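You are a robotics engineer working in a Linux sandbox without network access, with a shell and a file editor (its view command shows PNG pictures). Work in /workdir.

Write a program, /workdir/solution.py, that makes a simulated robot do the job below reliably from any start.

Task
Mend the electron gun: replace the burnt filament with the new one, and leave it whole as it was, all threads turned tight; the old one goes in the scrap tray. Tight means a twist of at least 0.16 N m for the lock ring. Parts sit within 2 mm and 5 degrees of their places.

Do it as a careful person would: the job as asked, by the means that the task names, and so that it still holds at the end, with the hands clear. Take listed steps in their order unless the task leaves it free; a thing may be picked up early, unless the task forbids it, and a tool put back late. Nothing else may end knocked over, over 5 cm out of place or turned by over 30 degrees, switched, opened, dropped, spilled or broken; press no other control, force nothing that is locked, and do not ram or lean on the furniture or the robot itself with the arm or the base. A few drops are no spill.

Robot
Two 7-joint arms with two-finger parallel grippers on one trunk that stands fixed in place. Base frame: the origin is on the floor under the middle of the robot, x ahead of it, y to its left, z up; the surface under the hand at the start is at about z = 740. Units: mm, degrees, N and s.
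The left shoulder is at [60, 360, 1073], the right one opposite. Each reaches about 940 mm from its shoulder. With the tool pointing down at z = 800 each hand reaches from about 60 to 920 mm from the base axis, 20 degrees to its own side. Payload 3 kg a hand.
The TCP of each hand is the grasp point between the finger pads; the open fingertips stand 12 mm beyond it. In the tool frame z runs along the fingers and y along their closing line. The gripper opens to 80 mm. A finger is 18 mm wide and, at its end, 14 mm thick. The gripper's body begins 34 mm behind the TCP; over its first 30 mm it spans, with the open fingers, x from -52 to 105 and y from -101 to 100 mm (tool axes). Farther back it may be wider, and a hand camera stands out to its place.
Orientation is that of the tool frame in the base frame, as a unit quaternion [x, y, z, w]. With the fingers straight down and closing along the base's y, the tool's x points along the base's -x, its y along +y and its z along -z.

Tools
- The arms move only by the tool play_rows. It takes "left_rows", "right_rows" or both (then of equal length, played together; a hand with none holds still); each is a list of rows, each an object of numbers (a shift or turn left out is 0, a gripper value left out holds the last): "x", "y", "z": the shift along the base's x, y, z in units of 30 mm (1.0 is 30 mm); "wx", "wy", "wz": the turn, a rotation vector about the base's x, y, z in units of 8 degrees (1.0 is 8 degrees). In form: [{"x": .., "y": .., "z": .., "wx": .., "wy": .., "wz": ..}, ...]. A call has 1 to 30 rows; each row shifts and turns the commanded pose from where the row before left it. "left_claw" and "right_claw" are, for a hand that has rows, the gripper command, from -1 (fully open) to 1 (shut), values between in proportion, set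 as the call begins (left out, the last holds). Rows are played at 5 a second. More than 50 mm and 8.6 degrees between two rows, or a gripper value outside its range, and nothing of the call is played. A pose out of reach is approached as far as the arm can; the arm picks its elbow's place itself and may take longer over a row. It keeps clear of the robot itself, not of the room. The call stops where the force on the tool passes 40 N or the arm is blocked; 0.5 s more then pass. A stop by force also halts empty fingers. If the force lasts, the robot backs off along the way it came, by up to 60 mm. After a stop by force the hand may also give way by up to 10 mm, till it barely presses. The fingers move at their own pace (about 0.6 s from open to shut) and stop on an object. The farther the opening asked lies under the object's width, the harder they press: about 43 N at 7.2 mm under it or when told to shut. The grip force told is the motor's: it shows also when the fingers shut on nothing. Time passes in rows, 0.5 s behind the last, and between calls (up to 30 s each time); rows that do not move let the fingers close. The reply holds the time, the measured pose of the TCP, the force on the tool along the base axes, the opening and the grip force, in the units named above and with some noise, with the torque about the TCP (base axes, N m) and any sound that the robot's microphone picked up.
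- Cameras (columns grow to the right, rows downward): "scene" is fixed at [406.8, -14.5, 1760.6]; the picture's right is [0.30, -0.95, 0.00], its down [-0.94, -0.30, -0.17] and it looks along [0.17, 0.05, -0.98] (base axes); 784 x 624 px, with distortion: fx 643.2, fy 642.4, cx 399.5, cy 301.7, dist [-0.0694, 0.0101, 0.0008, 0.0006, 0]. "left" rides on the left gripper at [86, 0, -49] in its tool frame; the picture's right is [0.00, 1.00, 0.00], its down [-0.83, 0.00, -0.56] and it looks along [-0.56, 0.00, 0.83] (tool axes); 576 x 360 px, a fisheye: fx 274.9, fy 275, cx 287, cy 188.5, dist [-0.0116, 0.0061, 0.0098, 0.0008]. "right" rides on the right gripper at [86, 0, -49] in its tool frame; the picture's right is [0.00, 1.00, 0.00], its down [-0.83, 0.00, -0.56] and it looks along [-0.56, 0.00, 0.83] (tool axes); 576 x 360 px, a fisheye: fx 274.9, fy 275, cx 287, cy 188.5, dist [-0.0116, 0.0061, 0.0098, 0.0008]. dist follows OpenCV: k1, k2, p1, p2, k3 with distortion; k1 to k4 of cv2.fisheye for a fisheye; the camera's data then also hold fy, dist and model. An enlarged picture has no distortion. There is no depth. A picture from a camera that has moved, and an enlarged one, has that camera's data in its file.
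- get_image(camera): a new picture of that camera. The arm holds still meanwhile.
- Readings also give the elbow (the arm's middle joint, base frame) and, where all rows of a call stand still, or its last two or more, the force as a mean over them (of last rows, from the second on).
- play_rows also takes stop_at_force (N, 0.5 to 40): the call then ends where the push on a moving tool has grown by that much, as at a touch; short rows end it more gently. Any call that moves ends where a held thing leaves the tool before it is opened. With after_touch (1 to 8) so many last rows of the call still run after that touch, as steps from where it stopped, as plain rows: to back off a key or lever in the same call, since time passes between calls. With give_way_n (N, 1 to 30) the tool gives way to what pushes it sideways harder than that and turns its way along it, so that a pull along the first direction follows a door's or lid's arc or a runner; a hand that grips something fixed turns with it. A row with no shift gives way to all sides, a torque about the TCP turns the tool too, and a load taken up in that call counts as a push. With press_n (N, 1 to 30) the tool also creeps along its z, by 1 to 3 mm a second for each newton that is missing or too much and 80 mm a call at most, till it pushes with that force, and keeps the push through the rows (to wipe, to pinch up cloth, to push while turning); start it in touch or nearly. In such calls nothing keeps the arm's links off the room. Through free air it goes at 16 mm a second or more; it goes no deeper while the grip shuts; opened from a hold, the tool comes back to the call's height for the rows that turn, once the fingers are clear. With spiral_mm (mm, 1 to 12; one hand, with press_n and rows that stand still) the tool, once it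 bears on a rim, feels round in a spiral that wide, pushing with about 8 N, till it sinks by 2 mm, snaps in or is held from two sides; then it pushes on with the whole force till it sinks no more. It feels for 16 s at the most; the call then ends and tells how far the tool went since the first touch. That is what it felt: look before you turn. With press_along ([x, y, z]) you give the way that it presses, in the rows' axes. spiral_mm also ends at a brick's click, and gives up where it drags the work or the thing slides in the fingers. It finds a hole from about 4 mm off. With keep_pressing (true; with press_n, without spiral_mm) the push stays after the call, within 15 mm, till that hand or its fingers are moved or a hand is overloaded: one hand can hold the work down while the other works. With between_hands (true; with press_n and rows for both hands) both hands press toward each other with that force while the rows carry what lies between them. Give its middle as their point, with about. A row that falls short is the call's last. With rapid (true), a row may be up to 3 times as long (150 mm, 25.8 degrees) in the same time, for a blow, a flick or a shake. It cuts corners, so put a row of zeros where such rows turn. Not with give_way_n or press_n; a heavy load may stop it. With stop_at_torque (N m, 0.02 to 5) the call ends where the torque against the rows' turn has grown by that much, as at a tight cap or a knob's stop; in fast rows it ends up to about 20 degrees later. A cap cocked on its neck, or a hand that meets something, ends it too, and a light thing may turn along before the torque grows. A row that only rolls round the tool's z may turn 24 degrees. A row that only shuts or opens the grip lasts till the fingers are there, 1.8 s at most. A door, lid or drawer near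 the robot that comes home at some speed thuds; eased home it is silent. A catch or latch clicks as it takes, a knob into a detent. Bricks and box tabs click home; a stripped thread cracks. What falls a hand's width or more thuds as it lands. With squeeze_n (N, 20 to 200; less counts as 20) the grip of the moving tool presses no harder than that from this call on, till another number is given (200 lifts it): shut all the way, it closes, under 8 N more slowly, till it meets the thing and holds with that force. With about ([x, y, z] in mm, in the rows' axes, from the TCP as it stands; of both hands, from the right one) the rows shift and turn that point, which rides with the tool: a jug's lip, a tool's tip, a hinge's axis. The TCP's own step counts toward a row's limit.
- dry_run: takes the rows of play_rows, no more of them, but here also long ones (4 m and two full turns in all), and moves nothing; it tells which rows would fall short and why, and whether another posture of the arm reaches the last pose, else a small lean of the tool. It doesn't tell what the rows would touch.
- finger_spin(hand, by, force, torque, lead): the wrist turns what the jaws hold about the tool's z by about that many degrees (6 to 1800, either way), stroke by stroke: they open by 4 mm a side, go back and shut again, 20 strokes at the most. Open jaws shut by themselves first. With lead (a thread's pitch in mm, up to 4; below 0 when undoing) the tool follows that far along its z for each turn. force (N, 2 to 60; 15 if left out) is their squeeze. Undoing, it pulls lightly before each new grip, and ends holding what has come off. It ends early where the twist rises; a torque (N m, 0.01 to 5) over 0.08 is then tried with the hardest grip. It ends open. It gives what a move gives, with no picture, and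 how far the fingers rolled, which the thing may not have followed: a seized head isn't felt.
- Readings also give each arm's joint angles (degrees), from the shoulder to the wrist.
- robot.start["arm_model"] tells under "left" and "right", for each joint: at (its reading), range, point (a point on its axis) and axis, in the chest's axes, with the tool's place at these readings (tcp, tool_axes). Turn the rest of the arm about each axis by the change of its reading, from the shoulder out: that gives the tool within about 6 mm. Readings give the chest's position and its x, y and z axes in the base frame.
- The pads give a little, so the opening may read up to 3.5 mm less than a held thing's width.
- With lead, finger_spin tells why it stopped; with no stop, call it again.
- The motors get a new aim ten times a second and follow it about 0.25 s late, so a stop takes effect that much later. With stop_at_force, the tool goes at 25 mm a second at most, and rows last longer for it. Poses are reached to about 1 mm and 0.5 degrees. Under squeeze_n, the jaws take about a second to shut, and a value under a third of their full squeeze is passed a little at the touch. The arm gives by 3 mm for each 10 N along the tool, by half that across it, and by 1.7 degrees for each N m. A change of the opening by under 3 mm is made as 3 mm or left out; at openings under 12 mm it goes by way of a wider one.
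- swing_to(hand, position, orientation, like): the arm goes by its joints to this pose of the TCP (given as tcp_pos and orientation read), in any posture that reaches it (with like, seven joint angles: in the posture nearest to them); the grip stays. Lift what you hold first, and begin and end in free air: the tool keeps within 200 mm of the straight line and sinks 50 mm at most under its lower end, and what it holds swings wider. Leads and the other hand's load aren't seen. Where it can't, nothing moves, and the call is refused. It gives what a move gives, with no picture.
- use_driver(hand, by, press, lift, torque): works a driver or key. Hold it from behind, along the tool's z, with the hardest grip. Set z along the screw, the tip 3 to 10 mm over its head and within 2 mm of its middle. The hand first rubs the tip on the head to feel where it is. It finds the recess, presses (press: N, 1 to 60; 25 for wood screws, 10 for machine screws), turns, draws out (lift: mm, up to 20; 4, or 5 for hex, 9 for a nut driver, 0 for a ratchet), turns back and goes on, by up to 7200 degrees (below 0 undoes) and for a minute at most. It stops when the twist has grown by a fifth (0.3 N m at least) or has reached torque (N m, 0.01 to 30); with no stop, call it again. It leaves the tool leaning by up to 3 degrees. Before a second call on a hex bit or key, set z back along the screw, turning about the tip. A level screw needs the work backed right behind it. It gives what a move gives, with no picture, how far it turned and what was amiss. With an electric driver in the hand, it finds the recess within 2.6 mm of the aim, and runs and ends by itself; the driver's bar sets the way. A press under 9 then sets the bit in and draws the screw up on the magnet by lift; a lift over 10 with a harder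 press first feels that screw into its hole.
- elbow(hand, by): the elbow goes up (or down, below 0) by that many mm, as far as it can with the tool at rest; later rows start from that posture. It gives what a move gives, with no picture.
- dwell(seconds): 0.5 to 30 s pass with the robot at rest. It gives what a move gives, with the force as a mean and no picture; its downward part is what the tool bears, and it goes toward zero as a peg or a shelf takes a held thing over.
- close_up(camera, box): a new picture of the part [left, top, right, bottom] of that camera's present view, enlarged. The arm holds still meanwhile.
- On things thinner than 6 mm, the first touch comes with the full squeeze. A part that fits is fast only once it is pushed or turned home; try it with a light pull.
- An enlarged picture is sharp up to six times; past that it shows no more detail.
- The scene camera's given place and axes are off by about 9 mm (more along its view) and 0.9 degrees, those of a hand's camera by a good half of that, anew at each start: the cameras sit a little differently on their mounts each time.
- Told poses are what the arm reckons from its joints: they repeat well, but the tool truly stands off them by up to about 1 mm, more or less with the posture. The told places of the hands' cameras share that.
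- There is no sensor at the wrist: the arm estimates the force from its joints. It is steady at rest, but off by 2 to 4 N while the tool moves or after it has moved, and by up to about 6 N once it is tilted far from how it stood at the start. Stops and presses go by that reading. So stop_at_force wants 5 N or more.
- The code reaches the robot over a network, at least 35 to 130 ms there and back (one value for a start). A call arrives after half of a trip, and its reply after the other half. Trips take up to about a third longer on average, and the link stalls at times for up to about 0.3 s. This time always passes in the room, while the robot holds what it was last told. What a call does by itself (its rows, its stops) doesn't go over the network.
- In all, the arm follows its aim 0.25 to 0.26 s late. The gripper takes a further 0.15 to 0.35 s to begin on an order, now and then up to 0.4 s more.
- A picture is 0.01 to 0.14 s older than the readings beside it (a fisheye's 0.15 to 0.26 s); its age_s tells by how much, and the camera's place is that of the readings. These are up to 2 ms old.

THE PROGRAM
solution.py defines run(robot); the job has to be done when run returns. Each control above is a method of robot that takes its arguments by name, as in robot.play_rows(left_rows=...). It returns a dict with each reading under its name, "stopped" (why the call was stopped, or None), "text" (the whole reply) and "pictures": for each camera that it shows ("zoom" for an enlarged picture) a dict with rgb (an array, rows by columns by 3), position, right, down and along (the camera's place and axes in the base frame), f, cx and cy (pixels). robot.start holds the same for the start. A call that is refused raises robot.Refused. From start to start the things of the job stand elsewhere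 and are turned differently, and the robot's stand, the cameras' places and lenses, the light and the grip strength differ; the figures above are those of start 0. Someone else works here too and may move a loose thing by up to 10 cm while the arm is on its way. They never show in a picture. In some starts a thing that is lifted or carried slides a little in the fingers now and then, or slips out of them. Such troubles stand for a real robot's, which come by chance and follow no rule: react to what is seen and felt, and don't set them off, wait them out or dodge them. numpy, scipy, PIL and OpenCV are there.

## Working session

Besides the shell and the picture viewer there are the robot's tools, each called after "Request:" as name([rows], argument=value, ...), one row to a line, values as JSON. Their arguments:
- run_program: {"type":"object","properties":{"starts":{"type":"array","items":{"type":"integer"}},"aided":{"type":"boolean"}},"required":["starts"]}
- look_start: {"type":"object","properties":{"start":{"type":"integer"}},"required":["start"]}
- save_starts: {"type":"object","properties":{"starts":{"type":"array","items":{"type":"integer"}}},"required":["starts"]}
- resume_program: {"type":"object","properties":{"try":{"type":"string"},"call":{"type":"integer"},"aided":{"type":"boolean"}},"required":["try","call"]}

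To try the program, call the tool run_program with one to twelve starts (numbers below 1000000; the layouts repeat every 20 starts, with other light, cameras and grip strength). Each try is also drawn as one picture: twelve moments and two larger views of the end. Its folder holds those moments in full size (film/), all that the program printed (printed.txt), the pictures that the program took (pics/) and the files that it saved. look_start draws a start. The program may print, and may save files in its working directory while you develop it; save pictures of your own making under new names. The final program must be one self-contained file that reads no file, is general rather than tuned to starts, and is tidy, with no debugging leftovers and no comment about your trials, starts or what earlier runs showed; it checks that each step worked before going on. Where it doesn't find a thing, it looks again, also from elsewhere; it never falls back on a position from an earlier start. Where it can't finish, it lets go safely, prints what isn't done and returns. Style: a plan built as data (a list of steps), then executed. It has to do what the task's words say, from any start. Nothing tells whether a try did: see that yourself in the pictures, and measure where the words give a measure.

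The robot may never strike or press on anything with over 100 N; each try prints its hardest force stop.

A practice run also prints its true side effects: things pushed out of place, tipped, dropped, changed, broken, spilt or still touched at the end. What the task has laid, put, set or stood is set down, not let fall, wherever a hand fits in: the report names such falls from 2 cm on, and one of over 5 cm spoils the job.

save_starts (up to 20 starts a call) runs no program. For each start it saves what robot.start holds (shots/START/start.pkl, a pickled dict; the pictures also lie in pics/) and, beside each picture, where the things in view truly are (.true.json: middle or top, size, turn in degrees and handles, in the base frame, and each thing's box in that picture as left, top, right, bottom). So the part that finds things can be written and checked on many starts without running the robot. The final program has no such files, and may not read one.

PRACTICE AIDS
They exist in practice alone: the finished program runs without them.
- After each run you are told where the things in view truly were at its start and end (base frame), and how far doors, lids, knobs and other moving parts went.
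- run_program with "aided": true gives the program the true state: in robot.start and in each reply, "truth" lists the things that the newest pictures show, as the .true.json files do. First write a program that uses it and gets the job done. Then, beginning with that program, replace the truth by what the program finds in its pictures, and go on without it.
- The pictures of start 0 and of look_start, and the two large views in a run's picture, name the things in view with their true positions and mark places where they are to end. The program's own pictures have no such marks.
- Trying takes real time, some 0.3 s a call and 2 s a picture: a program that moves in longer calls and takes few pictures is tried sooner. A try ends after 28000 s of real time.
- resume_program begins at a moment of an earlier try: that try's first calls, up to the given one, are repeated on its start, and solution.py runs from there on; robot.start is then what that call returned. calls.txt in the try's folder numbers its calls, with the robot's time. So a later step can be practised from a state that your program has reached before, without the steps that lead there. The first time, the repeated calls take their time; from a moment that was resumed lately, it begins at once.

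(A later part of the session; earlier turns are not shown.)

```bash
cd /workdir; ls; wc -l src/*.py; cat build.sh; cat runs/013_start62/printed.txt | head -150
```

```text
build.sh
core.py
dv.py
ex1.py
ex2.py
ex3.py
ex4.py
ex5.py
ex6.py
ex7.py
ex8.py
hooks.py
lib0.py
lib1.py
pics
runs
shots
solution.py
src
start0
t1.py
t10.py
t2.py
t3.py
t4.py
t5.py
t6.py
t7.py
t8.py
t9.py
tmp
   97 src/a_geom.py
  124 src/b_shape.py
  289 src/c_fit.py
   64 src/d_parts.py
  137 src/e_table.py
  158 src/f_arm.py
  457 src/g_job.py
   43 src/h_plan.py
 1369 total
#!/bin/bash
# build.sh -> core.py ; build.sh dev [extra.py] -> solution.py with hooks ; build.sh final -> solution.py
cd /workdir; cat src/[a-z]_*.py > core.py
[ "$1" = dev ] && cat core.py hooks.py $2 > solution.py
[ "$1" = final ] && cp core.py solution.py
python -c "import core"
   7.6   mount w1 [ 83.9   3.4 -36.5] 0.64
  18.9   mount w4 [ 78.   -5.1 -47.5] 0.75
  21.9   spots w6 [(0.75, [618.0, 102.0]), (0.29, [810.0, -33.0]), (0.27, [810.0, 57.0]), (0.22, [759.0, -78.0])]
  21.9   tray w6 [ 689.  -143.1  740. ] 122 truth [689.0, -146.0, 753.0] 0
  21.9   spots w6 [(0.75, [618.0, 102.0]), (0.29, [810.0, -33.0]), (0.27, [810.0, 57.0]), (0.22, [759.0, -78.0])]
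  25.6   saw w7 x1 dust cover [620.6 100.2 845.5] tilt 0.3 share 0.81  truth [620.0, 100.0, 846.0] 0
  25.6   tray w7 [ 689.  -143.1  740. ] 122 truth [689.0, -146.0, 753.0] 0
  25.6   spots w7 [(0.98, [528.0, -30.0]), (0.64, [786.0, -201.0]), (0.59, [840.0, 186.0]), (0.58, [792.0, -150.0])]
Done: find the gun, the scrap tray and the new filament
  27.7   saw w8 x1 dust cover [620.2 100.4 845.1] tilt 0.2 share 0.83  truth [620.0, 100.0, 846.0] 0
  32.8   feel right [620.2 100.4 848.6] yaw 0 lean 0  off [-0.2 -0.3  0.1] j7 46.4
  36.4   held w9 dust cover True [-0.1  0.   3.8] askew 0.3 share 0.77 moved [ 0.1  0.  -0.4] w 45.0 
  42.8   feel right [476.9 171.  756.9] yaw 0 lean -0  off [-0.2  0.   0.7] j7 61.0
  45.4   saw w10 x1 dust cover [477.4 171.  754. ] tilt 0.2 share 0.80  truth [477.0, 171.0, 754.0] 0
Done: take off the dust cover
  48.9   saw w11 x1 lock ring [619.9 100.4 823.9] tilt 0.6 share 0.71  truth [620.0, 100.0, 823.0] 0
  54.1   feel right [619.9 100.4 829.4] yaw 0 lean 0  off [-0.1 -0.2 -0.4] j7 45.6
 121.3     ! finger_spin  ['fingers rolled: -970.0', 'strokes: 6'] [620.  100.7 832.9] 68.8 [-0.1, -1.6, -0.3]
 205.7     ! finger_spin  ['fingers rolled: -682.0', 'strokes: 8'] [619.3 100.5 835.2] 68.0 [-0.4, -1.9, 0.3]
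 215.8     ! finger_spin it has come off its thread and is still held ['fingers rolled: -250.0', 'strokes: 2'] [619.9 100.7 840.9] 53.0 [-2.3, -1.8, -0.9]
 218.3   held w12 lock ring True [ 0.1 -0.1  7.3] askew 0.1 share 0.75 moved [ 0.2 -0.1  2.2] w 53.0 
 225.1   feel right [455.9  86.9 754.4] yaw -135 lean -0  off [0.3 0.1 1.2] j7 -147.1
 227.8   saw w13 x1 lock ring [455.7  87.2 748.3] tilt 0.3 share 0.58  truth [456.0, 87.0, 748.0] 0
Done: unscrew the lock ring and take it off
 230.8   saw w14 x1 grid cup [619.6 100.5 839.7] tilt 0.5 share 0.63  truth [620.0, 100.0, 840.0] 0
 235.7   feel right [619.6 100.5 844.2] yaw -150 lean 0  off [-0.3  0.   0.3] j7 -152.9
 238.8   held w15 grid cup True [0.2 0.  6.6] askew 0.2 share 0.71 moved [-0.1  0.   0.3] w 37.5 
 245.7   feel right [392.9 149.9 759.7] yaw -150 lean 0  off [0.2 0.3 0.8] j7 -126.0
 248.3   saw w16 x1 grid cup [393.1 150.7 755.2] tilt 0.3 share 0.57  truth [394.0, 150.0, 755.0] 0
Done: take off the grid cup
 251.5   saw w17 x1 spacer ring [619.4 100.6 837.1] tilt 0.2 share 0.76  truth [620.0, 100.0, 838.0] 0
 256.6   feel right [619.4 100.6 845.6] yaw -150 lean 0  off [-0.5  0.3  0.1] j7 -152.9
 259.6   held w18 spacer ring True [ 0.4 -0.   8.5] askew 0.1 share 0.83 moved [ 0.1 -0.  -0.1] w 31.0 
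 266.3   feel right [437.7 248.8 752. ] yaw -150 lean -0  off [ 0.3 -0.5  0.7] j7 -132.0
 269.0   saw w19 x1 spacer ring [437.8 248.8 744. ] tilt 0.3 share 0.83  truth [438.0, 248.0, 744.0] 0
Done: take off the spacer ring
 271.8   saw w20 x1 burnt filament [619.2 101.4 830.4] tilt 0.3 share 0.70 spin 85 shade 0.32 truth [620.0, 101.0, 830.0] 0
 276.0   saw w21 x1 burnt filament [619.6 101.3 830. ] tilt 0.2 share 0.71 spin 92 shade 0.30 truth [620.0, 101.0, 830.0] 0
 281.0   feel right [619.6 101.3 837. ] yaw -238 lean 0  off [ 0.3 -0.2  0.2] j7 -71.9
 284.0   held w22 burnt filament True [0.  0.  8.9] askew 0.3 share 0.74 moved [ 0.4  0.  -0.3] w 26.5 spin -150
 289.5   tray w23 [ 692.9 -147.5  740. ] 123 truth [689.0, -146.0, 753.0] 0
 293.6     ! play_rows stopped in row 9 (right hand): the force on the tool changed by as muc [] [ 693.8 -147.4  768.7] 26.2 [-1.6, -0.7, 0.8]
 293.6   feel right [ 692.9 -147.5  763.4] yaw 0 lean 0 touch off [0.9 0.1 5.3] j7 18.1
Trying to put the burnt filament in the scrap tray: the burnt filament touched something too early
 294.7   held w24 burnt filament True [ 0.   0.  12.8] askew 0.3 share 0.65 moved [-0.   0.   3.9] w 26.2 spin -149
 297.6   tray w25 [ 692.9 -147.1  740. ] 122 truth [689.0, -146.0, 753.0] 0
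 302.0   feel right [ 692.9 -147.1  767.3] yaw 30 lean 0  off [0.4 0.3 1.1] j7 -8.3
 304.5   saw w26 x1 burnt filament [ 693.4 -146.5  757.7] tilt 0.1 share 0.72 spin -1 shade 0.33 truth [693.0, -147.0, 757.0] 0
 307.9   tray w27 [ 692.5 -147.   740. ] 123 truth [689.0, -146.0, 753.0] 0
Done: put the burnt filament in the scrap tray
 314.0   socket w29 [620.  100.1 824.4] spin 90.1 share 0.69
Done: find the holes of the socket
 317.3   saw w30 x1 new filament [526.4 -30.2 753.8] tilt 0.0 share 0.80 spin 155 shade 1.05 truth [526.0, -31.0, 753.0] 0
 320.0   saw w31 x1 new filament [526.5 -30.6 753.7] tilt 0.0 share 0.74 spin -28 shade 0.95 truth [526.0, -31.0, 753.0] 0
 325.0   feel right [526.5 -30.6 760.7] yaw 2 lean 0  off [-0.   0.2  0.8] j7 35.1
 327.5   held w32 new filament True [0.7 0.  9.7] askew 0.3 share 0.65 moved [ 0.7  0.  -0.1] w 26.5 spin -150
 332.6   held w33 new filament True [0.7 0.  9.6] askew 0.4 share 0.62 moved [ 0. -0. -0.] w 26.5 spin -150
 336.8   feel right [619.6 100.7 836.5] yaw -240 lean 0  off [-0.1  0.   1.5] j7 -69.4
 339.5   saw w34 x1 new filament [620.1 100.5 830.2] tilt 0.2 share 0.62 spin 90 shade 0.90 truth [620.0, 100.0, 830.0] 0
Done: plug in the new filament
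 342.6   saw w35 x1 spacer ring [439.  249.2 744. ] tilt 0.2 share 0.81  truth [438.0, 248.0, 744.0] 0
 347.6   feel right [439.  249.2 752.5] yaw -240 lean 0  off [-0.1 -0.1  0.5] j7 -48.4
 350.6   held w36 spacer ring True [-0.  -0.   8.6] askew 0.2 share 0.83 moved [ 0.  -0.  -0.4] w 31.0 
 354.3   held w37 spacer ring True [ 0.  -0.   8.5] askew 0.1 share 0.83 moved [ 0.  0. -0.] w 31.0 
 358.6   feel right [619.9 100.1 844.4] yaw -240 lean -0  off [ 0.2 -0.1  1.5] j7 -69.3
 361.0   saw w38 x1 spacer ring [620.  100.5 837. ] tilt 0.3 share 0.83  truth [620.0, 100.0, 838.0] 0
Done: put back the spacer ring
 363.9   saw w39 x1 grid cup [393.4 151.1 754.7] tilt 0.3 share 0.60  truth [394.0, 150.0, 755.0] 0
 368.7   feel right [393.4 151.1 759.2] yaw -240 lean 0  off [0.1 0.2 0.1] j7 -44.8
 371.5   held w40 grid cup True [0.4 0.  5.6] askew 0.2 share 0.67 moved [ 0.2  0.  -0.4] w 38.0 
 375.4   held w41 grid cup True [0.3 0.  5.7] askew 0.2 share 0.71 moved [-0. -0.  0.] w 38.0 
 380.3   feel right [619.8 100.4 842.1] yaw -240 lean 0  off [0.5 0.5 1.4] j7 -69.3
 383.0   saw w42 x1 grid cup [620.6 100.9 839.3] tilt 0.3 share 0.73  truth [621.0, 100.0, 840.0] 0
Done: put back the grid cup
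 386.4   saw w43 x1 lock ring [456.2  87.  748.3] tilt 0.3 share 0.58  truth [456.0, 87.0, 748.0] 0
 391.6   feel right [456.2  87.  753.8] yaw -240 lean 0  off [-0.4  0.2  0.4] j7 -53.0
 394.4   held w44 lock ring True [ 0.8 -0.   6.1] askew 0.1 share 0.75 moved [ 0.4 -0.   0.2] w 53.5 
 397.8   held w45 lock ring True [ 0.8 -0.   6.1] askew 0.1 share 0.76 moved [0. 0. 0.] w 53.5 
 403.4     ! play_rows stopped in row 18 (right hand): the force on the tool changed by as mu [] [619.6 100.8 834.1] 53.5 [-0.8, -1.2, -0.2]
 403.4   feel right [619.5 100.7 827.5] yaw -240 lean -0 touch off [0.1 0.1 6.6] j7 -69.1
 406.1   saw w46 x1 lock ring [620.  100.6 828.3] tilt 0.7 share 0.76  truth [620.0, 100.0, 828.0] 0
Done: put back the lock ring
 408.5   saw w47 x1 lock ring [620.2 100.6 828.1] tilt 0.7 share 0.75  truth [620.0, 100.0, 828.0] 0
 413.7   feel right [620.2 100.6 833.6] yaw -240 lean 0  off [-0.   0.7  0.5] j7 -69.2
 479.6     ! finger_spin  ['fingers rolled: 1100.0', 'strokes: 7'] [619.8 100.4 829.4] 68.5 [-0.1, -0.9, 0.6]
 502.7     ! finger_spin the twist at the wrist rose to the torque asked for ['fingers rolled: 41.0', 'strokes: 2'] [619.9 100.1 829. ] 68.0 [0.0, -0.6, 0.3]
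 504.9   saw w48 x1 lock ring [620.1 100.5 823.4] tilt 0.7 share 0.75  truth [620.0, 100.0, 823.0] 0
Done: turn the lock ring tight
 509.1   saw w49 x1 dust cover [476.7 171.5 754. ] tilt 0.3 share 0.82  truth [477.0, 171.0, 754.0] 0
 514.1   feel right [476.7 171.5 757.5] yaw -255 lean 0  off [0.1 0.  0.8] j7 -38.3
 516.9   held w50 dust cover True [0.3 0.  4.4] askew 0.4 share 0.80 moved [ 0.3  0.  -0.4] w 43.5 
 520.5   held w51 dust cover True [0.3 0.  4.4] askew 0.4 share 0.80 moved [ 0.  0. -0.] w 43.5 
 525.5   feel right [619.9 100.4 847.8] yaw -255 lean -0  off [ 0.1 -0.1  1.5] j7 -54.8
 528.2   saw w52 x1 dust cover [620.  100.3 844.8] tilt 0.2 share 0.81  truth [620.0, 99.0, 845.0] 0
Done: put back the dust cover
Done: take the hands clear
```

```bash
cd /workdir; cat src/a_geom.py src/b_shape.py src/c_fit.py
```

```text
"""Mends the electron gun: strips it, exchanges the filament and builds it up again.

Units are mm, degrees, N and s. Whatever is gripped is first found in pictures of the hand cameras,
by laying its drawing over the edges seen; the cameras are calibrated on their own finger pads.
"""
from dataclasses import dataclass, field

import cv2
import numpy as np
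from scipy import ndimage
from scipy.spatial.transform import Rotation

X, Y, Z = np.eye(3)
HANDS = ("right", "left")


class Trouble(Exception):
    """An attempt went wrong, and another one may do better."""


# ---------------------------------------------------------------- geometry

def unit(v):
    return v / (np.linalg.norm(v, axis=-1, keepdims=True) + 1e-12)


def turn(axis, degrees):
    return Rotation.from_rotvec(np.radians(degrees) * np.asarray(axis, float)).as_matrix()


def rotvec(R):
    return Rotation.from_matrix(R).as_rotvec(degrees=True)


def angle(a, b):
    return np.degrees(np.arctan2(np.linalg.norm(np.cross(a, b)), np.dot(a, b)))


def swing(a, b):
    """The least rotation that takes direction a to direction b."""
    axis = np.cross(a, b)
    if np.linalg.norm(axis) < 1e-9:
        axis = np.cross(a, X if abs(a[0]) < 0.9 else Y)
    return turn(unit(axis), angle(a, b))


def heading(v):
    return np.degrees(np.arctan2(v[1], v[0]))


def wrap(degrees, period=360.0):
    return (degrees + period / 2) % period - period / 2


def downward(yaw, lean=0.0):
    """Tool axes with the fingers down; a lean above 0 lowers the camera's side."""
    return turn(Z, yaw) @ turn(Y, 180 - lean)


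def apart(a, b):
    """The distance between two places as seen from above."""
    return np.linalg.norm(a[..., :2] - b[..., :2], axis=-1)


def level(p, z):
    return np.array([p[0], p[1], z], float)


@dataclass
class Pose:
    p: np.ndarray
    R: np.ndarray = field(default_factory=lambda: np.eye(3))

    def __matmul__(self, other):
        return Pose(self.p + self.R @ other.p, self.R @ other.R)

    def __call__(self, points):
        return np.asarray(points) @ self.R.T + self.p

    def inverse(self):
        return Pose(-self.R.T @ self.p, self.R.T)

    def turn_to(self, other):
        return np.degrees(np.arccos(np.clip((np.sum(self.R * other.R) - 1) / 2, -1, 1)))

    def shifted(self, by):
        return Pose(self.p + by, self.R)

    @property
    def axis(self):
        return self.R[:, 2]

    @property
    def tilt(self):
        return angle(self.axis, Z)


# ---------------------------------------------------------------- drawings

class Turned:
    """A turned part. Its outline is a counterclockwise list of (radius, height) corners; rods are
    (x, radius, from height, to height) and bores (x, radius, height), both along its axis."""

    CELL = 0.1

    def __init__(self, outline, rods=(), bores=()):
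        self.outline = np.array(outline, float)
        self.rods, self.bores = rods, bores
        self.radius, self.top = self.outline.max(0)
        self.bottom = self.outline[:, 1].min()
        self.middle = np.array([0, 0, (self.top + self.bottom) / 2])
        self.size = np.hypot(self.radius, (self.top - self.bottom) / 2)
        corners = np.round((self.outline - [0, self.bottom]) / self.CELL).astype(np.int32) + 5
        solid = cv2.fillPoly(np.zeros(corners.max(0)[::-1] + 6, np.uint8), [corners], 1)
        solid[:, :5] = solid[:, 5:6]
        self.solid = cv2.erode(solid, np.ones((3, 3), np.uint8)) > 0
        rim = ring_points(24)
        self.hull = np.concatenate([rim * r + Z * z for r, z in self.outline]
                                   + [rim[::6] * r + [x, 0, z] for x, r, *ends in rods for z in ends])

    def inside(self, points):
        r = np.hypot(points[..., 0], points[..., 1]) / self.CELL + 5.5
        z = (points[..., 2] - self.bottom) / self.CELL + 5.5
        rows, columns = self.solid.shape
        return self.solid[np.clip(z, 0, rows - 1).astype(int), np.minimum(r, columns - 1).astype(int)]

    def hides(self, points, eye):
        steps = np.r_[0.3:2:0.3, 2:2 * self.size:1.0]
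        return self.inside(points[:, None] + unit(eye - points)[:, None] * steps[:, None]).any(1)

    def body_edges(self, eye, pitch):
        """Points, tangents and weights of the corners and limbs that face an eye."""
        found = []
        sides = unit(np.roll(self.outline, -1, 0) - self.outline)
        normals = np.c_[sides[:, 1], -sides[:, 0]]
        for i, (r, z) in enumerate(self.outline):
            if r > 0:
                out = ring_points(max(8, int(2 * np.pi * r / pitch)))
                points = out * r + Z * z
                sight = unit(eye - points)
                flat = np.c_[(sight * out).sum(1), sight[:, 2]]
                before, after = flat @ normals[i - 1], flat @ normals[i]
                outline = before * after < 0
                weight = np.where(outline, 1.0, 0.5)
                seen = np.maximum(before, after) > 0
                found.append((points[seen], np.cross(Z, out)[seen], weight[seen]))
            r2, z2 = self.outline[(i + 1) % len(self.outline)]
            if z2 - z > 2 and r > 0 and r2 == r:
                found += limbs(0, r, z, z2, eye, pitch)
        return found

    def detail_edges(self, eye, pitch):
        """The same for the rods and bores, which show how the part is turned."""
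        found = []
        for x, r, low, high in self.rods:
            found += limbs(x, r, low, high, eye, pitch / 2)
        for x, r, z in self.bores:
            out = ring_points(max(8, int(4 * np.pi * r / pitch)))
            found.append((out * r + [x, 0, z], np.cross(Z, out), np.ones(len(out))))
        return found

    def edges(self, eye, pitch, body=True, details=False):
        found = (self.body_edges(eye, pitch) if body else []) + (self.detail_edges(eye, pitch) if details else [])
        if not found:
            return np.zeros((0, 3)), np.zeros((0, 3)), np.zeros(0)
        points, tangents, weights = map(np.concatenate, zip(*found))
        seen = ~self.hides(points, eye)
        return points[seen], tangents[seen], weights[seen]


def ring_points(count):
    a = (np.arange(count) + 0.5) * 2 * np.pi / count
    return np.c_[np.cos(a), np.sin(a), 0 * a]


def line_points(a, b, pitch):
    a, b = np.array(a, float), np.array(b, float)
    count = max(2, int(np.linalg.norm(b - a) / pitch))
    points = a + np.outer((np.arange(count) + 0.5) / count, b - a)
    return points, np.tile(unit(b - a), (count, 1)), np.ones(count)


def limbs(x, radius, low, high, eye, pitch):
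    """The two lines along which an upright cylinder ends, as an eye sees it."""
    toward = level(eye - X * x, 0)
    distance = np.linalg.norm(toward)
    if distance < 1.5 * radius:
        return []
    spread = np.degrees(np.arccos(radius / distance))
    feet = [X * x + turn(Z, side * spread) @ toward * radius / distance for side in (-1, 1)]
    return [line_points(foot + Z * low, foot + Z * high, pitch) for foot in feet]


class Pads:
    """The finger pads at some opening, in the tool's frame."""

    FRONT, BACK, TOP, THICK = 8.4, -8.4, -5.0, 9.4
    TIP = (6.0, 12.0)
    SEAT = Pose(np.array([0.75, 0, -0.45]), turn(Y, -0.5))
    middle = np.zeros(3)

    def __init__(self, opening):
        self.half = opening / 2

    def edges(self, eye, pitch, **_):
        lines = []
        for side in (-1, 1):
            inner, outer = side * self.half, side * (self.half + self.THICK)
            for x, z in (self.TIP, (self.FRONT, self.TOP), (self.BACK, self.TOP)):
                lines.append(line_points([x, inner + side, z], [x, inner + 7 * side, z], pitch))
            lines.append(line_points([self.FRONT, outer, self.TOP + 1], [self.FRONT, outer, self.TOP + 13], pitch))
        return tuple(map(np.concatenate, zip(*lines)))

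    def hides(self, points, eye):
        trace = points[:, None] + unit(eye - points)[:, None] * np.arange(0, 40, 0.8)[:, None]
        x, y, z = np.abs(trace[..., 0]), np.abs(trace[..., 1]) - self.half, trace[..., 2]
        pad = (y > -0.4) & (y < 15) & (z < self.TIP[1] + 0.5) & (z > self.TOP - 0.5)
        shank = (y > 7) & (y < 35) & (z < self.TOP)
        return ((x < self.FRONT + 0.6) & (pad | shank)).any(1)


# ---------------------------------------------------------------- pictures

class View:
    """A hand camera's picture. Screens are (shape, pose) pairs that may hide things, the pads first."""

    def __init__(self, picture, camera, screens=()):
        self.picture, self.camera, self.screens = picture, camera, list(screens)
        self.rgb = np.ascontiguousarray(picture["rgb"])
        self.focal = np.array([picture["f"], picture.get("fy", picture["f"])])
        self.centre = np.array([picture["cx"], picture["cy"]])
        self.fisheye = picture.get("model") == "fisheye"
        self.cache = {}

    @property
    def tool(self):
        return self.screens[0][1]

    def within(self, frame):
        """The same picture with everything given in another frame."""
        into = frame.inverse()
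        view = View(self.picture, into @ self.camera, [(shape, into @ pose) for shape, pose in self.screens])
        view.cache = self.cache
        return view

    def bend(self, a):
        k = self.picture["dist"]
        return a * (1 + a**2 * (k[0] + a**2 * (k[1] + a**2 * (k[2] + a**2 * k[3]))))

    def pixels(self, points):
        local = (points - self.camera.p) @ self.camera.R
        flat, depth = local[..., :2], local[..., 2:]
        if self.fisheye:
            r = np.linalg.norm(flat, axis=-1, keepdims=True) + 1e-9
            return flat / r * self.bend(np.arctan2(r, depth)) * self.focal + self.centre
        return flat / np.maximum(depth, 1.0) * self.focal + self.centre

    def rays(self, pixels):
        flat = (np.asarray(pixels, float) - self.centre) / self.focal
        r = np.linalg.norm(flat, axis=-1, keepdims=True) + 1e-9
        if self.fisheye:
            table = np.linspace(0, 1.5, 600)
            a = np.interp(r, self.bend(table), table)
        else:
            a = np.arctan(r)
        return np.concatenate([flat / r * np.sin(a), np.cos(a)], -1) @ self.camera.R.T

    def on_level(self, pixels, z):
        """Where the rays of some pixels meet a level plane."""
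        rays = self.rays(pixels)
        return self.camera.p + rays * (z - self.camera.p[2]) / np.minimum(rays[..., 2:], -1e-3)

    def framed(self, pixels, margin=3):
        return ((pixels >= margin) & (pixels < np.array(self.rgb.shape[1::-1]) - 1 - margin)).all(-1)

    def scale(self, point):
        """Pixels per mm at a point."""
        side = unit(np.cross(point - self.camera.p, self.camera.R[:, 1]))
        return np.linalg.norm(self.pixels(point + side) - self.pixels(point))

    def screened(self, points):
        hidden = np.zeros(len(points), bool)
        for shape, pose in self.screens:
            into = pose.inverse()
            hidden |= shape.hides(into(points), into(self.camera.p))
        return hidden

    def shade(self, shape, pose):
        """How bright a shape is, as a share of the bright parts of the picture."""
        outline = cv2.convexHull(self.pixels(pose(shape.hull)).astype(np.int32))
        inside = cv2.fillConvexPoly(np.zeros(self.rgb.shape[:2], np.uint8), outline, 1) > 0
        return np.median(self.rgb[inside]) / np.percentile(self.rgb, 90)

    def slopes(self):
        """The colour's slopes along columns and rows, in units of the picture's grain."""
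        if "slopes" not in self.cache:
            smooth = cv2.GaussianBlur(np.sqrt(self.rgb.astype(np.float32) + 10), (0, 0), 1.2)
            dx, dy = cv2.Sobel(smooth, -1, 1, 0), cv2.Sobel(smooth, -1, 0, 1)
            grain = max(np.percentile(np.sqrt((dx**2 + dy**2).sum(2)), 30), 0.05)
            self.cache["slopes"] = dx / grain, dy / grain
        return self.cache["slopes"]

    def across(self, pixels, normals, reach):
        """Offsets along the normals, and how clearly an edge runs across each normal there (0 to 1)."""
        offsets = np.arange(-reach - 1, reach + 2)
        grid = (pixels[:, None] + normals[:, None] * offsets[:, None]).astype(np.float32)
        dx, dy = (cv2.remap(slope, grid, None, cv2.INTER_LINEAR) for slope in self.slopes())
        nx, ny = normals[:, 0, None, None], normals[:, 1, None, None]
        slope = np.linalg.norm(dx * nx + dy * ny, axis=2)
        skew = np.linalg.norm(dx * ny - dy * nx, axis=2)
        left, here, right = slope[:, :-2], slope[:, 1:-1], slope[:, 2:]
        peak = (here >= left) & (here > right)
        finer = np.where(peak, 0.5 * (right - left) / np.maximum(2 * here - left - right, 1e-6), 0)
        return offsets[1:-1] + finer, peak * clarity(here - 2 * skew[:, 1:-1])


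def clarity(slope):
    slope = np.maximum(slope - 1.5, 0)
    return slope / (slope + 4)


@dataclass
class Trace:
    """The visible edge points of a shape in one view."""
    points: np.ndarray
    pixels: np.ndarray
    normals: np.ndarray
    weights: np.ndarray


def trace(shape, pose, view, pitch=0.7, **which):
    points, tangents, weights = shape.edges(pose.inverse()(view.camera.p), pitch, **which)
    points, tangents = pose(points), tangents @ pose.R.T
    pixels = view.pixels(points)
    along = view.pixels(points + 0.01 * tangents) - pixels
    length = np.linalg.norm(along, axis=1) / (0.01 * view.scale(pose(shape.middle)))
    seen = view.framed(pixels) & ~view.screened(points)
    normals = unit(along)[:, ::-1] * [1, -1]
    return Trace(points[seen], pixels[seen], normals[seen], (weights * pitch * np.minimum(length, 1))[seen])


def motion_rates(view, edge, pivot):
    """Pixels along each normal per mm of shift and per degree of turn about a pivot."""
    by_shift = np.stack([((view.pixels(edge.points + 0.01 * e) - edge.pixels) * edge.normals).sum(1)
                         for e in (X, Y, Z)], 1) / 0.01
    return np.c_[by_shift, np.radians(np.cross(edge.points - pivot, by_shift))]


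def nudged(pose, step, pivot):
    R = turn(step[3:], 1)
    return Pose(pivot + step[:3] + R @ (pose.p - pivot), R @ pose.R)


def refine(shape, pose, views, doubt, widths=(0.6, 0.4, 0.25, 0.15, 0.12), **which):
    """Pulls a shape onto the edges near it. doubt is how far it may be off (3 mm, 3 degrees)."""
    total, stiffness = np.zeros(6), np.diag(1 / np.square(doubt))
    for width in widths:
        pivot = pose(shape.middle)
        terms = []
        for view in views:
            edge = trace(shape, pose, view, **which)
            if len(edge.points):
                scale = view.scale(pivot)
                sigma = max(width, 0.7 / scale)
                offsets, clear = view.across(edge.pixels, edge.normals, int(4 * sigma * scale) + 1)
                terms.append((motion_rates(view, edge, pivot) / scale, offsets / scale, clear, edge.weights, sigma))
        step = np.zeros(6)
        for _ in range(6):
            normal, right = stiffness.copy(), -stiffness @ total
            for rates, offsets, clear, weights, sigma in terms:
                near = clear**2 * np.exp(-0.5 * ((offsets - (rates @ step)[:, None]) / sigma) ** 2)
                share = near / (near.sum(1, keepdims=True) + 0.05) * (weights / 0.3**2)[:, None]
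                normal += rates.T @ (rates * share.sum(1)[:, None])
                right += rates.T @ (share * offsets).sum(1)
            step = np.linalg.solve(normal, right)
        pose, total = nudged(pose, step, pivot), total + step
    return pose


def support(shape, pose, views, width=0.15, **which):
    """The length of a shape's edges that the pictures show, and the length that they should."""
    shown = due = 0.0
    for view in views:
        edge = trace(shape, pose, view, **which)
        if len(edge.points):
            sigma = max(width * view.scale(pose(shape.middle)), 0.8)
            offsets, clear = view.across(edge.pixels, edge.normals, int(3 * sigma) + 1)
            shown += edge.weights @ (clear * np.exp(-0.5 * (offsets / sigma) ** 2)).max(1)
            due += edge.weights.sum()
    return shown, due


def edge_maps(view, cell):
    """For eight directions, how clearly an edge runs across it, in cells of so many pixels."""
    if cell not in view.cache:
        dx, dy = view.slopes()
        xx, xy, yy = (dx * dx).sum(2), (dx * dy).sum(2), (dy * dy).sum(2)
        maps = []
        for a in np.arange(8) * np.pi / 8:
            c, s = float(np.cos(a)), float(np.sin(a))
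            along = np.maximum(xx * c * c + 2 * xy * c * s + yy * s * s, 0)
            clear = clarity(np.sqrt(along) - 2 * np.sqrt(np.maximum(xx + yy - along, 0)))
            clear = cv2.dilate(clear, np.ones((2 * cell + 1,) * 2, np.uint8))[::cell, ::cell]
            maps.append(cv2.GaussianBlur(clear, (0, 0), 0.8))
        view.cache[cell] = np.array(maps)
    return view.cache[cell]


def grid(x, y, z, step):
    """Shifts up to x, y and z either way."""
    ticks = [np.arange(-int(r / step), int(r / step) + 1) * step for r in (x, y, z)]
    return np.stack(np.meshgrid(*ticks), -1).reshape(-1, 3)


def sweep(shape, poses, views, shifts, cell_mm=0.45):
    """Each pose at its best shift, the best pose first."""
    centre = np.mean([pose(shape.middle) for pose in poses], 0)
    tables = []
    for view in views:
        cell = max(1, round(cell_mm * view.scale(centre)))
        moves = np.round((view.pixels(centre + shifts) - view.pixels(centre)) / cell).astype(int)
        reach = np.abs(moves).max()
        maps = np.pad(edge_maps(view, cell), ((0, 0), (reach, reach + 1), (reach, reach + 1)))
        windows = np.lib.stride_tricks.sliding_window_view(maps, (2 * reach + 1,) * 2, axis=(1, 2))
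        tables.append((view, cell, moves + reach, windows))
    found = []
    for pose in poses:
        score = np.zeros(len(shifts))
        for view, cell, moves, windows in tables:
            edge = trace(shape, pose, view, pitch=1.5)
            u, v = np.round(edge.pixels / cell).astype(int).T
            direction = np.round(np.arctan2(edge.normals[:, 1], edge.normals[:, 0]) * 8 / np.pi).astype(int) % 8
            sums = np.tensordot(edge.weights.astype(np.float32), windows[direction, v, u], 1)
            score += sums[moves[:, 1], moves[:, 0]] - 0.35 * edge.weights.sum()
        found.append((score.max(), pose.shifted(shifts[score.argmax()])))
    return [pose for _, pose in sorted(found, key=lambda item: -item[0])]


@dataclass
class Fit:
    pose: Pose
    shown: float
    due: float

    @property
    def share(self):
        return self.shown / (self.due + 5)

    @property
    def merit(self):
        return self.shown - 0.25 * self.due


def best_fit(shape, poses, views, doubt, **which):
    """The best of some rough poses, after each was refined."""
    refined = [refine(shape, pose, views, doubt, **which) for pose in poses]
    return max((Fit(pose, *support(shape, pose, views, **which)) for pose in refined), key=lambda fit: fit.merit)


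def fit_spin(shape, pose, views):
    """Turns a pose about its own axis until its rods or bores lie on the pictures' edges."""
    def score(spin, width):
        shown, due = support(shape, pose @ Pose(np.zeros(3), turn(Z, spin)), views, width, body=False, details=True)
        return shown - 0.15 * due

    spin = max(np.arange(0, 180, 4.0), key=lambda a: score(a, 0.25))
    spin = max(spin + np.arange(-4, 4.1, 1.0), key=lambda a: score(a, 0.15))
    pose = pose @ Pose(np.zeros(3), turn(Z, spin))
    return Fit(pose, *support(shape, pose, views, body=False, details=True))


def fit_mount(view, opening):
    """The camera's true pose on the tool, from a view of the pads that is given in the tool's frame."""
    pads = Pads(opening)
    sight = unit(-view.camera.p)
    plane = grid(20, 20, 0, 0.6) @ swing(Z, sight).T
    rough = sweep(pads, [Pose(sight * depth) for depth in np.arange(-20, 20.1, 1.5)], [view], plane)
    fit = best_fit(pads, rough[:5], [view], [3, 3, 3, 0.5, 0.5, 0.5])
    return Fit(Pads.SEAT @ fit.pose.inverse() @ view.camera, fit.shown, fit.due)


def all_ways_up(spacing=14):
    """Rotations that point an axis in all directions, the upright one first."""
    return [turn(Z, azimuth) @ turn(Y, tilt)
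            for tilt in np.linspace(0, 180, round(180 / spacing) + 1)
            for azimuth in np.linspace(0, 360, max(1, round(360 / spacing * np.sin(np.radians(tilt)))), False)]


def fit_near(shape, guess, views):
    """Fits a shape that lies about as guessed."""
    rough = sweep(shape, [guess.shifted(Z * z) for z in np.arange(-6, 6.1, 2)], views, grid(7, 7, 0, 0.5))
    return best_fit(shape, rough[:3], views, [3, 3, 3, 3, 3, 3])


def fit_held(shape, guess, view):
    """Fits a shape between the pads, where it may have slid and swung; all in the tool's frame."""
    poses = [nudged(guess, np.array([0, 0, z, 0, swung, 0]), guess(shape.middle))
             for z in np.arange(-6, 9.1, 3) for swung in np.arange(-30, 30.1, 6)]
    return best_fit(shape, sweep(shape, poses, [view], grid(9, 2, 0, 0.5))[:5], [view], [3, 1, 3, 1, 6, 1])


def fit_any_way(shape, ground, views):
    """Fits a shape that lies any way up, on or a little over some point of the ground."""
    hull = shape.hull - shape.middle
    poses = [Pose(ground + Z * (5 - (hull @ R[2]).min()) - R @ shape.middle, R) for R in all_ways_up()]
    rough = sweep(shape, poses, views, grid(15, 15, 10, 1.0), cell_mm=1.0)
    closer = [refine(shape, pose, views, [5, 5, 5, 15, 15, 15], (1.2, 0.9, 0.6), pitch=1.5) for pose in rough[:16]]
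    return best_fit(shape, closer, views, [3, 3, 3, 8, 8, 8])
```

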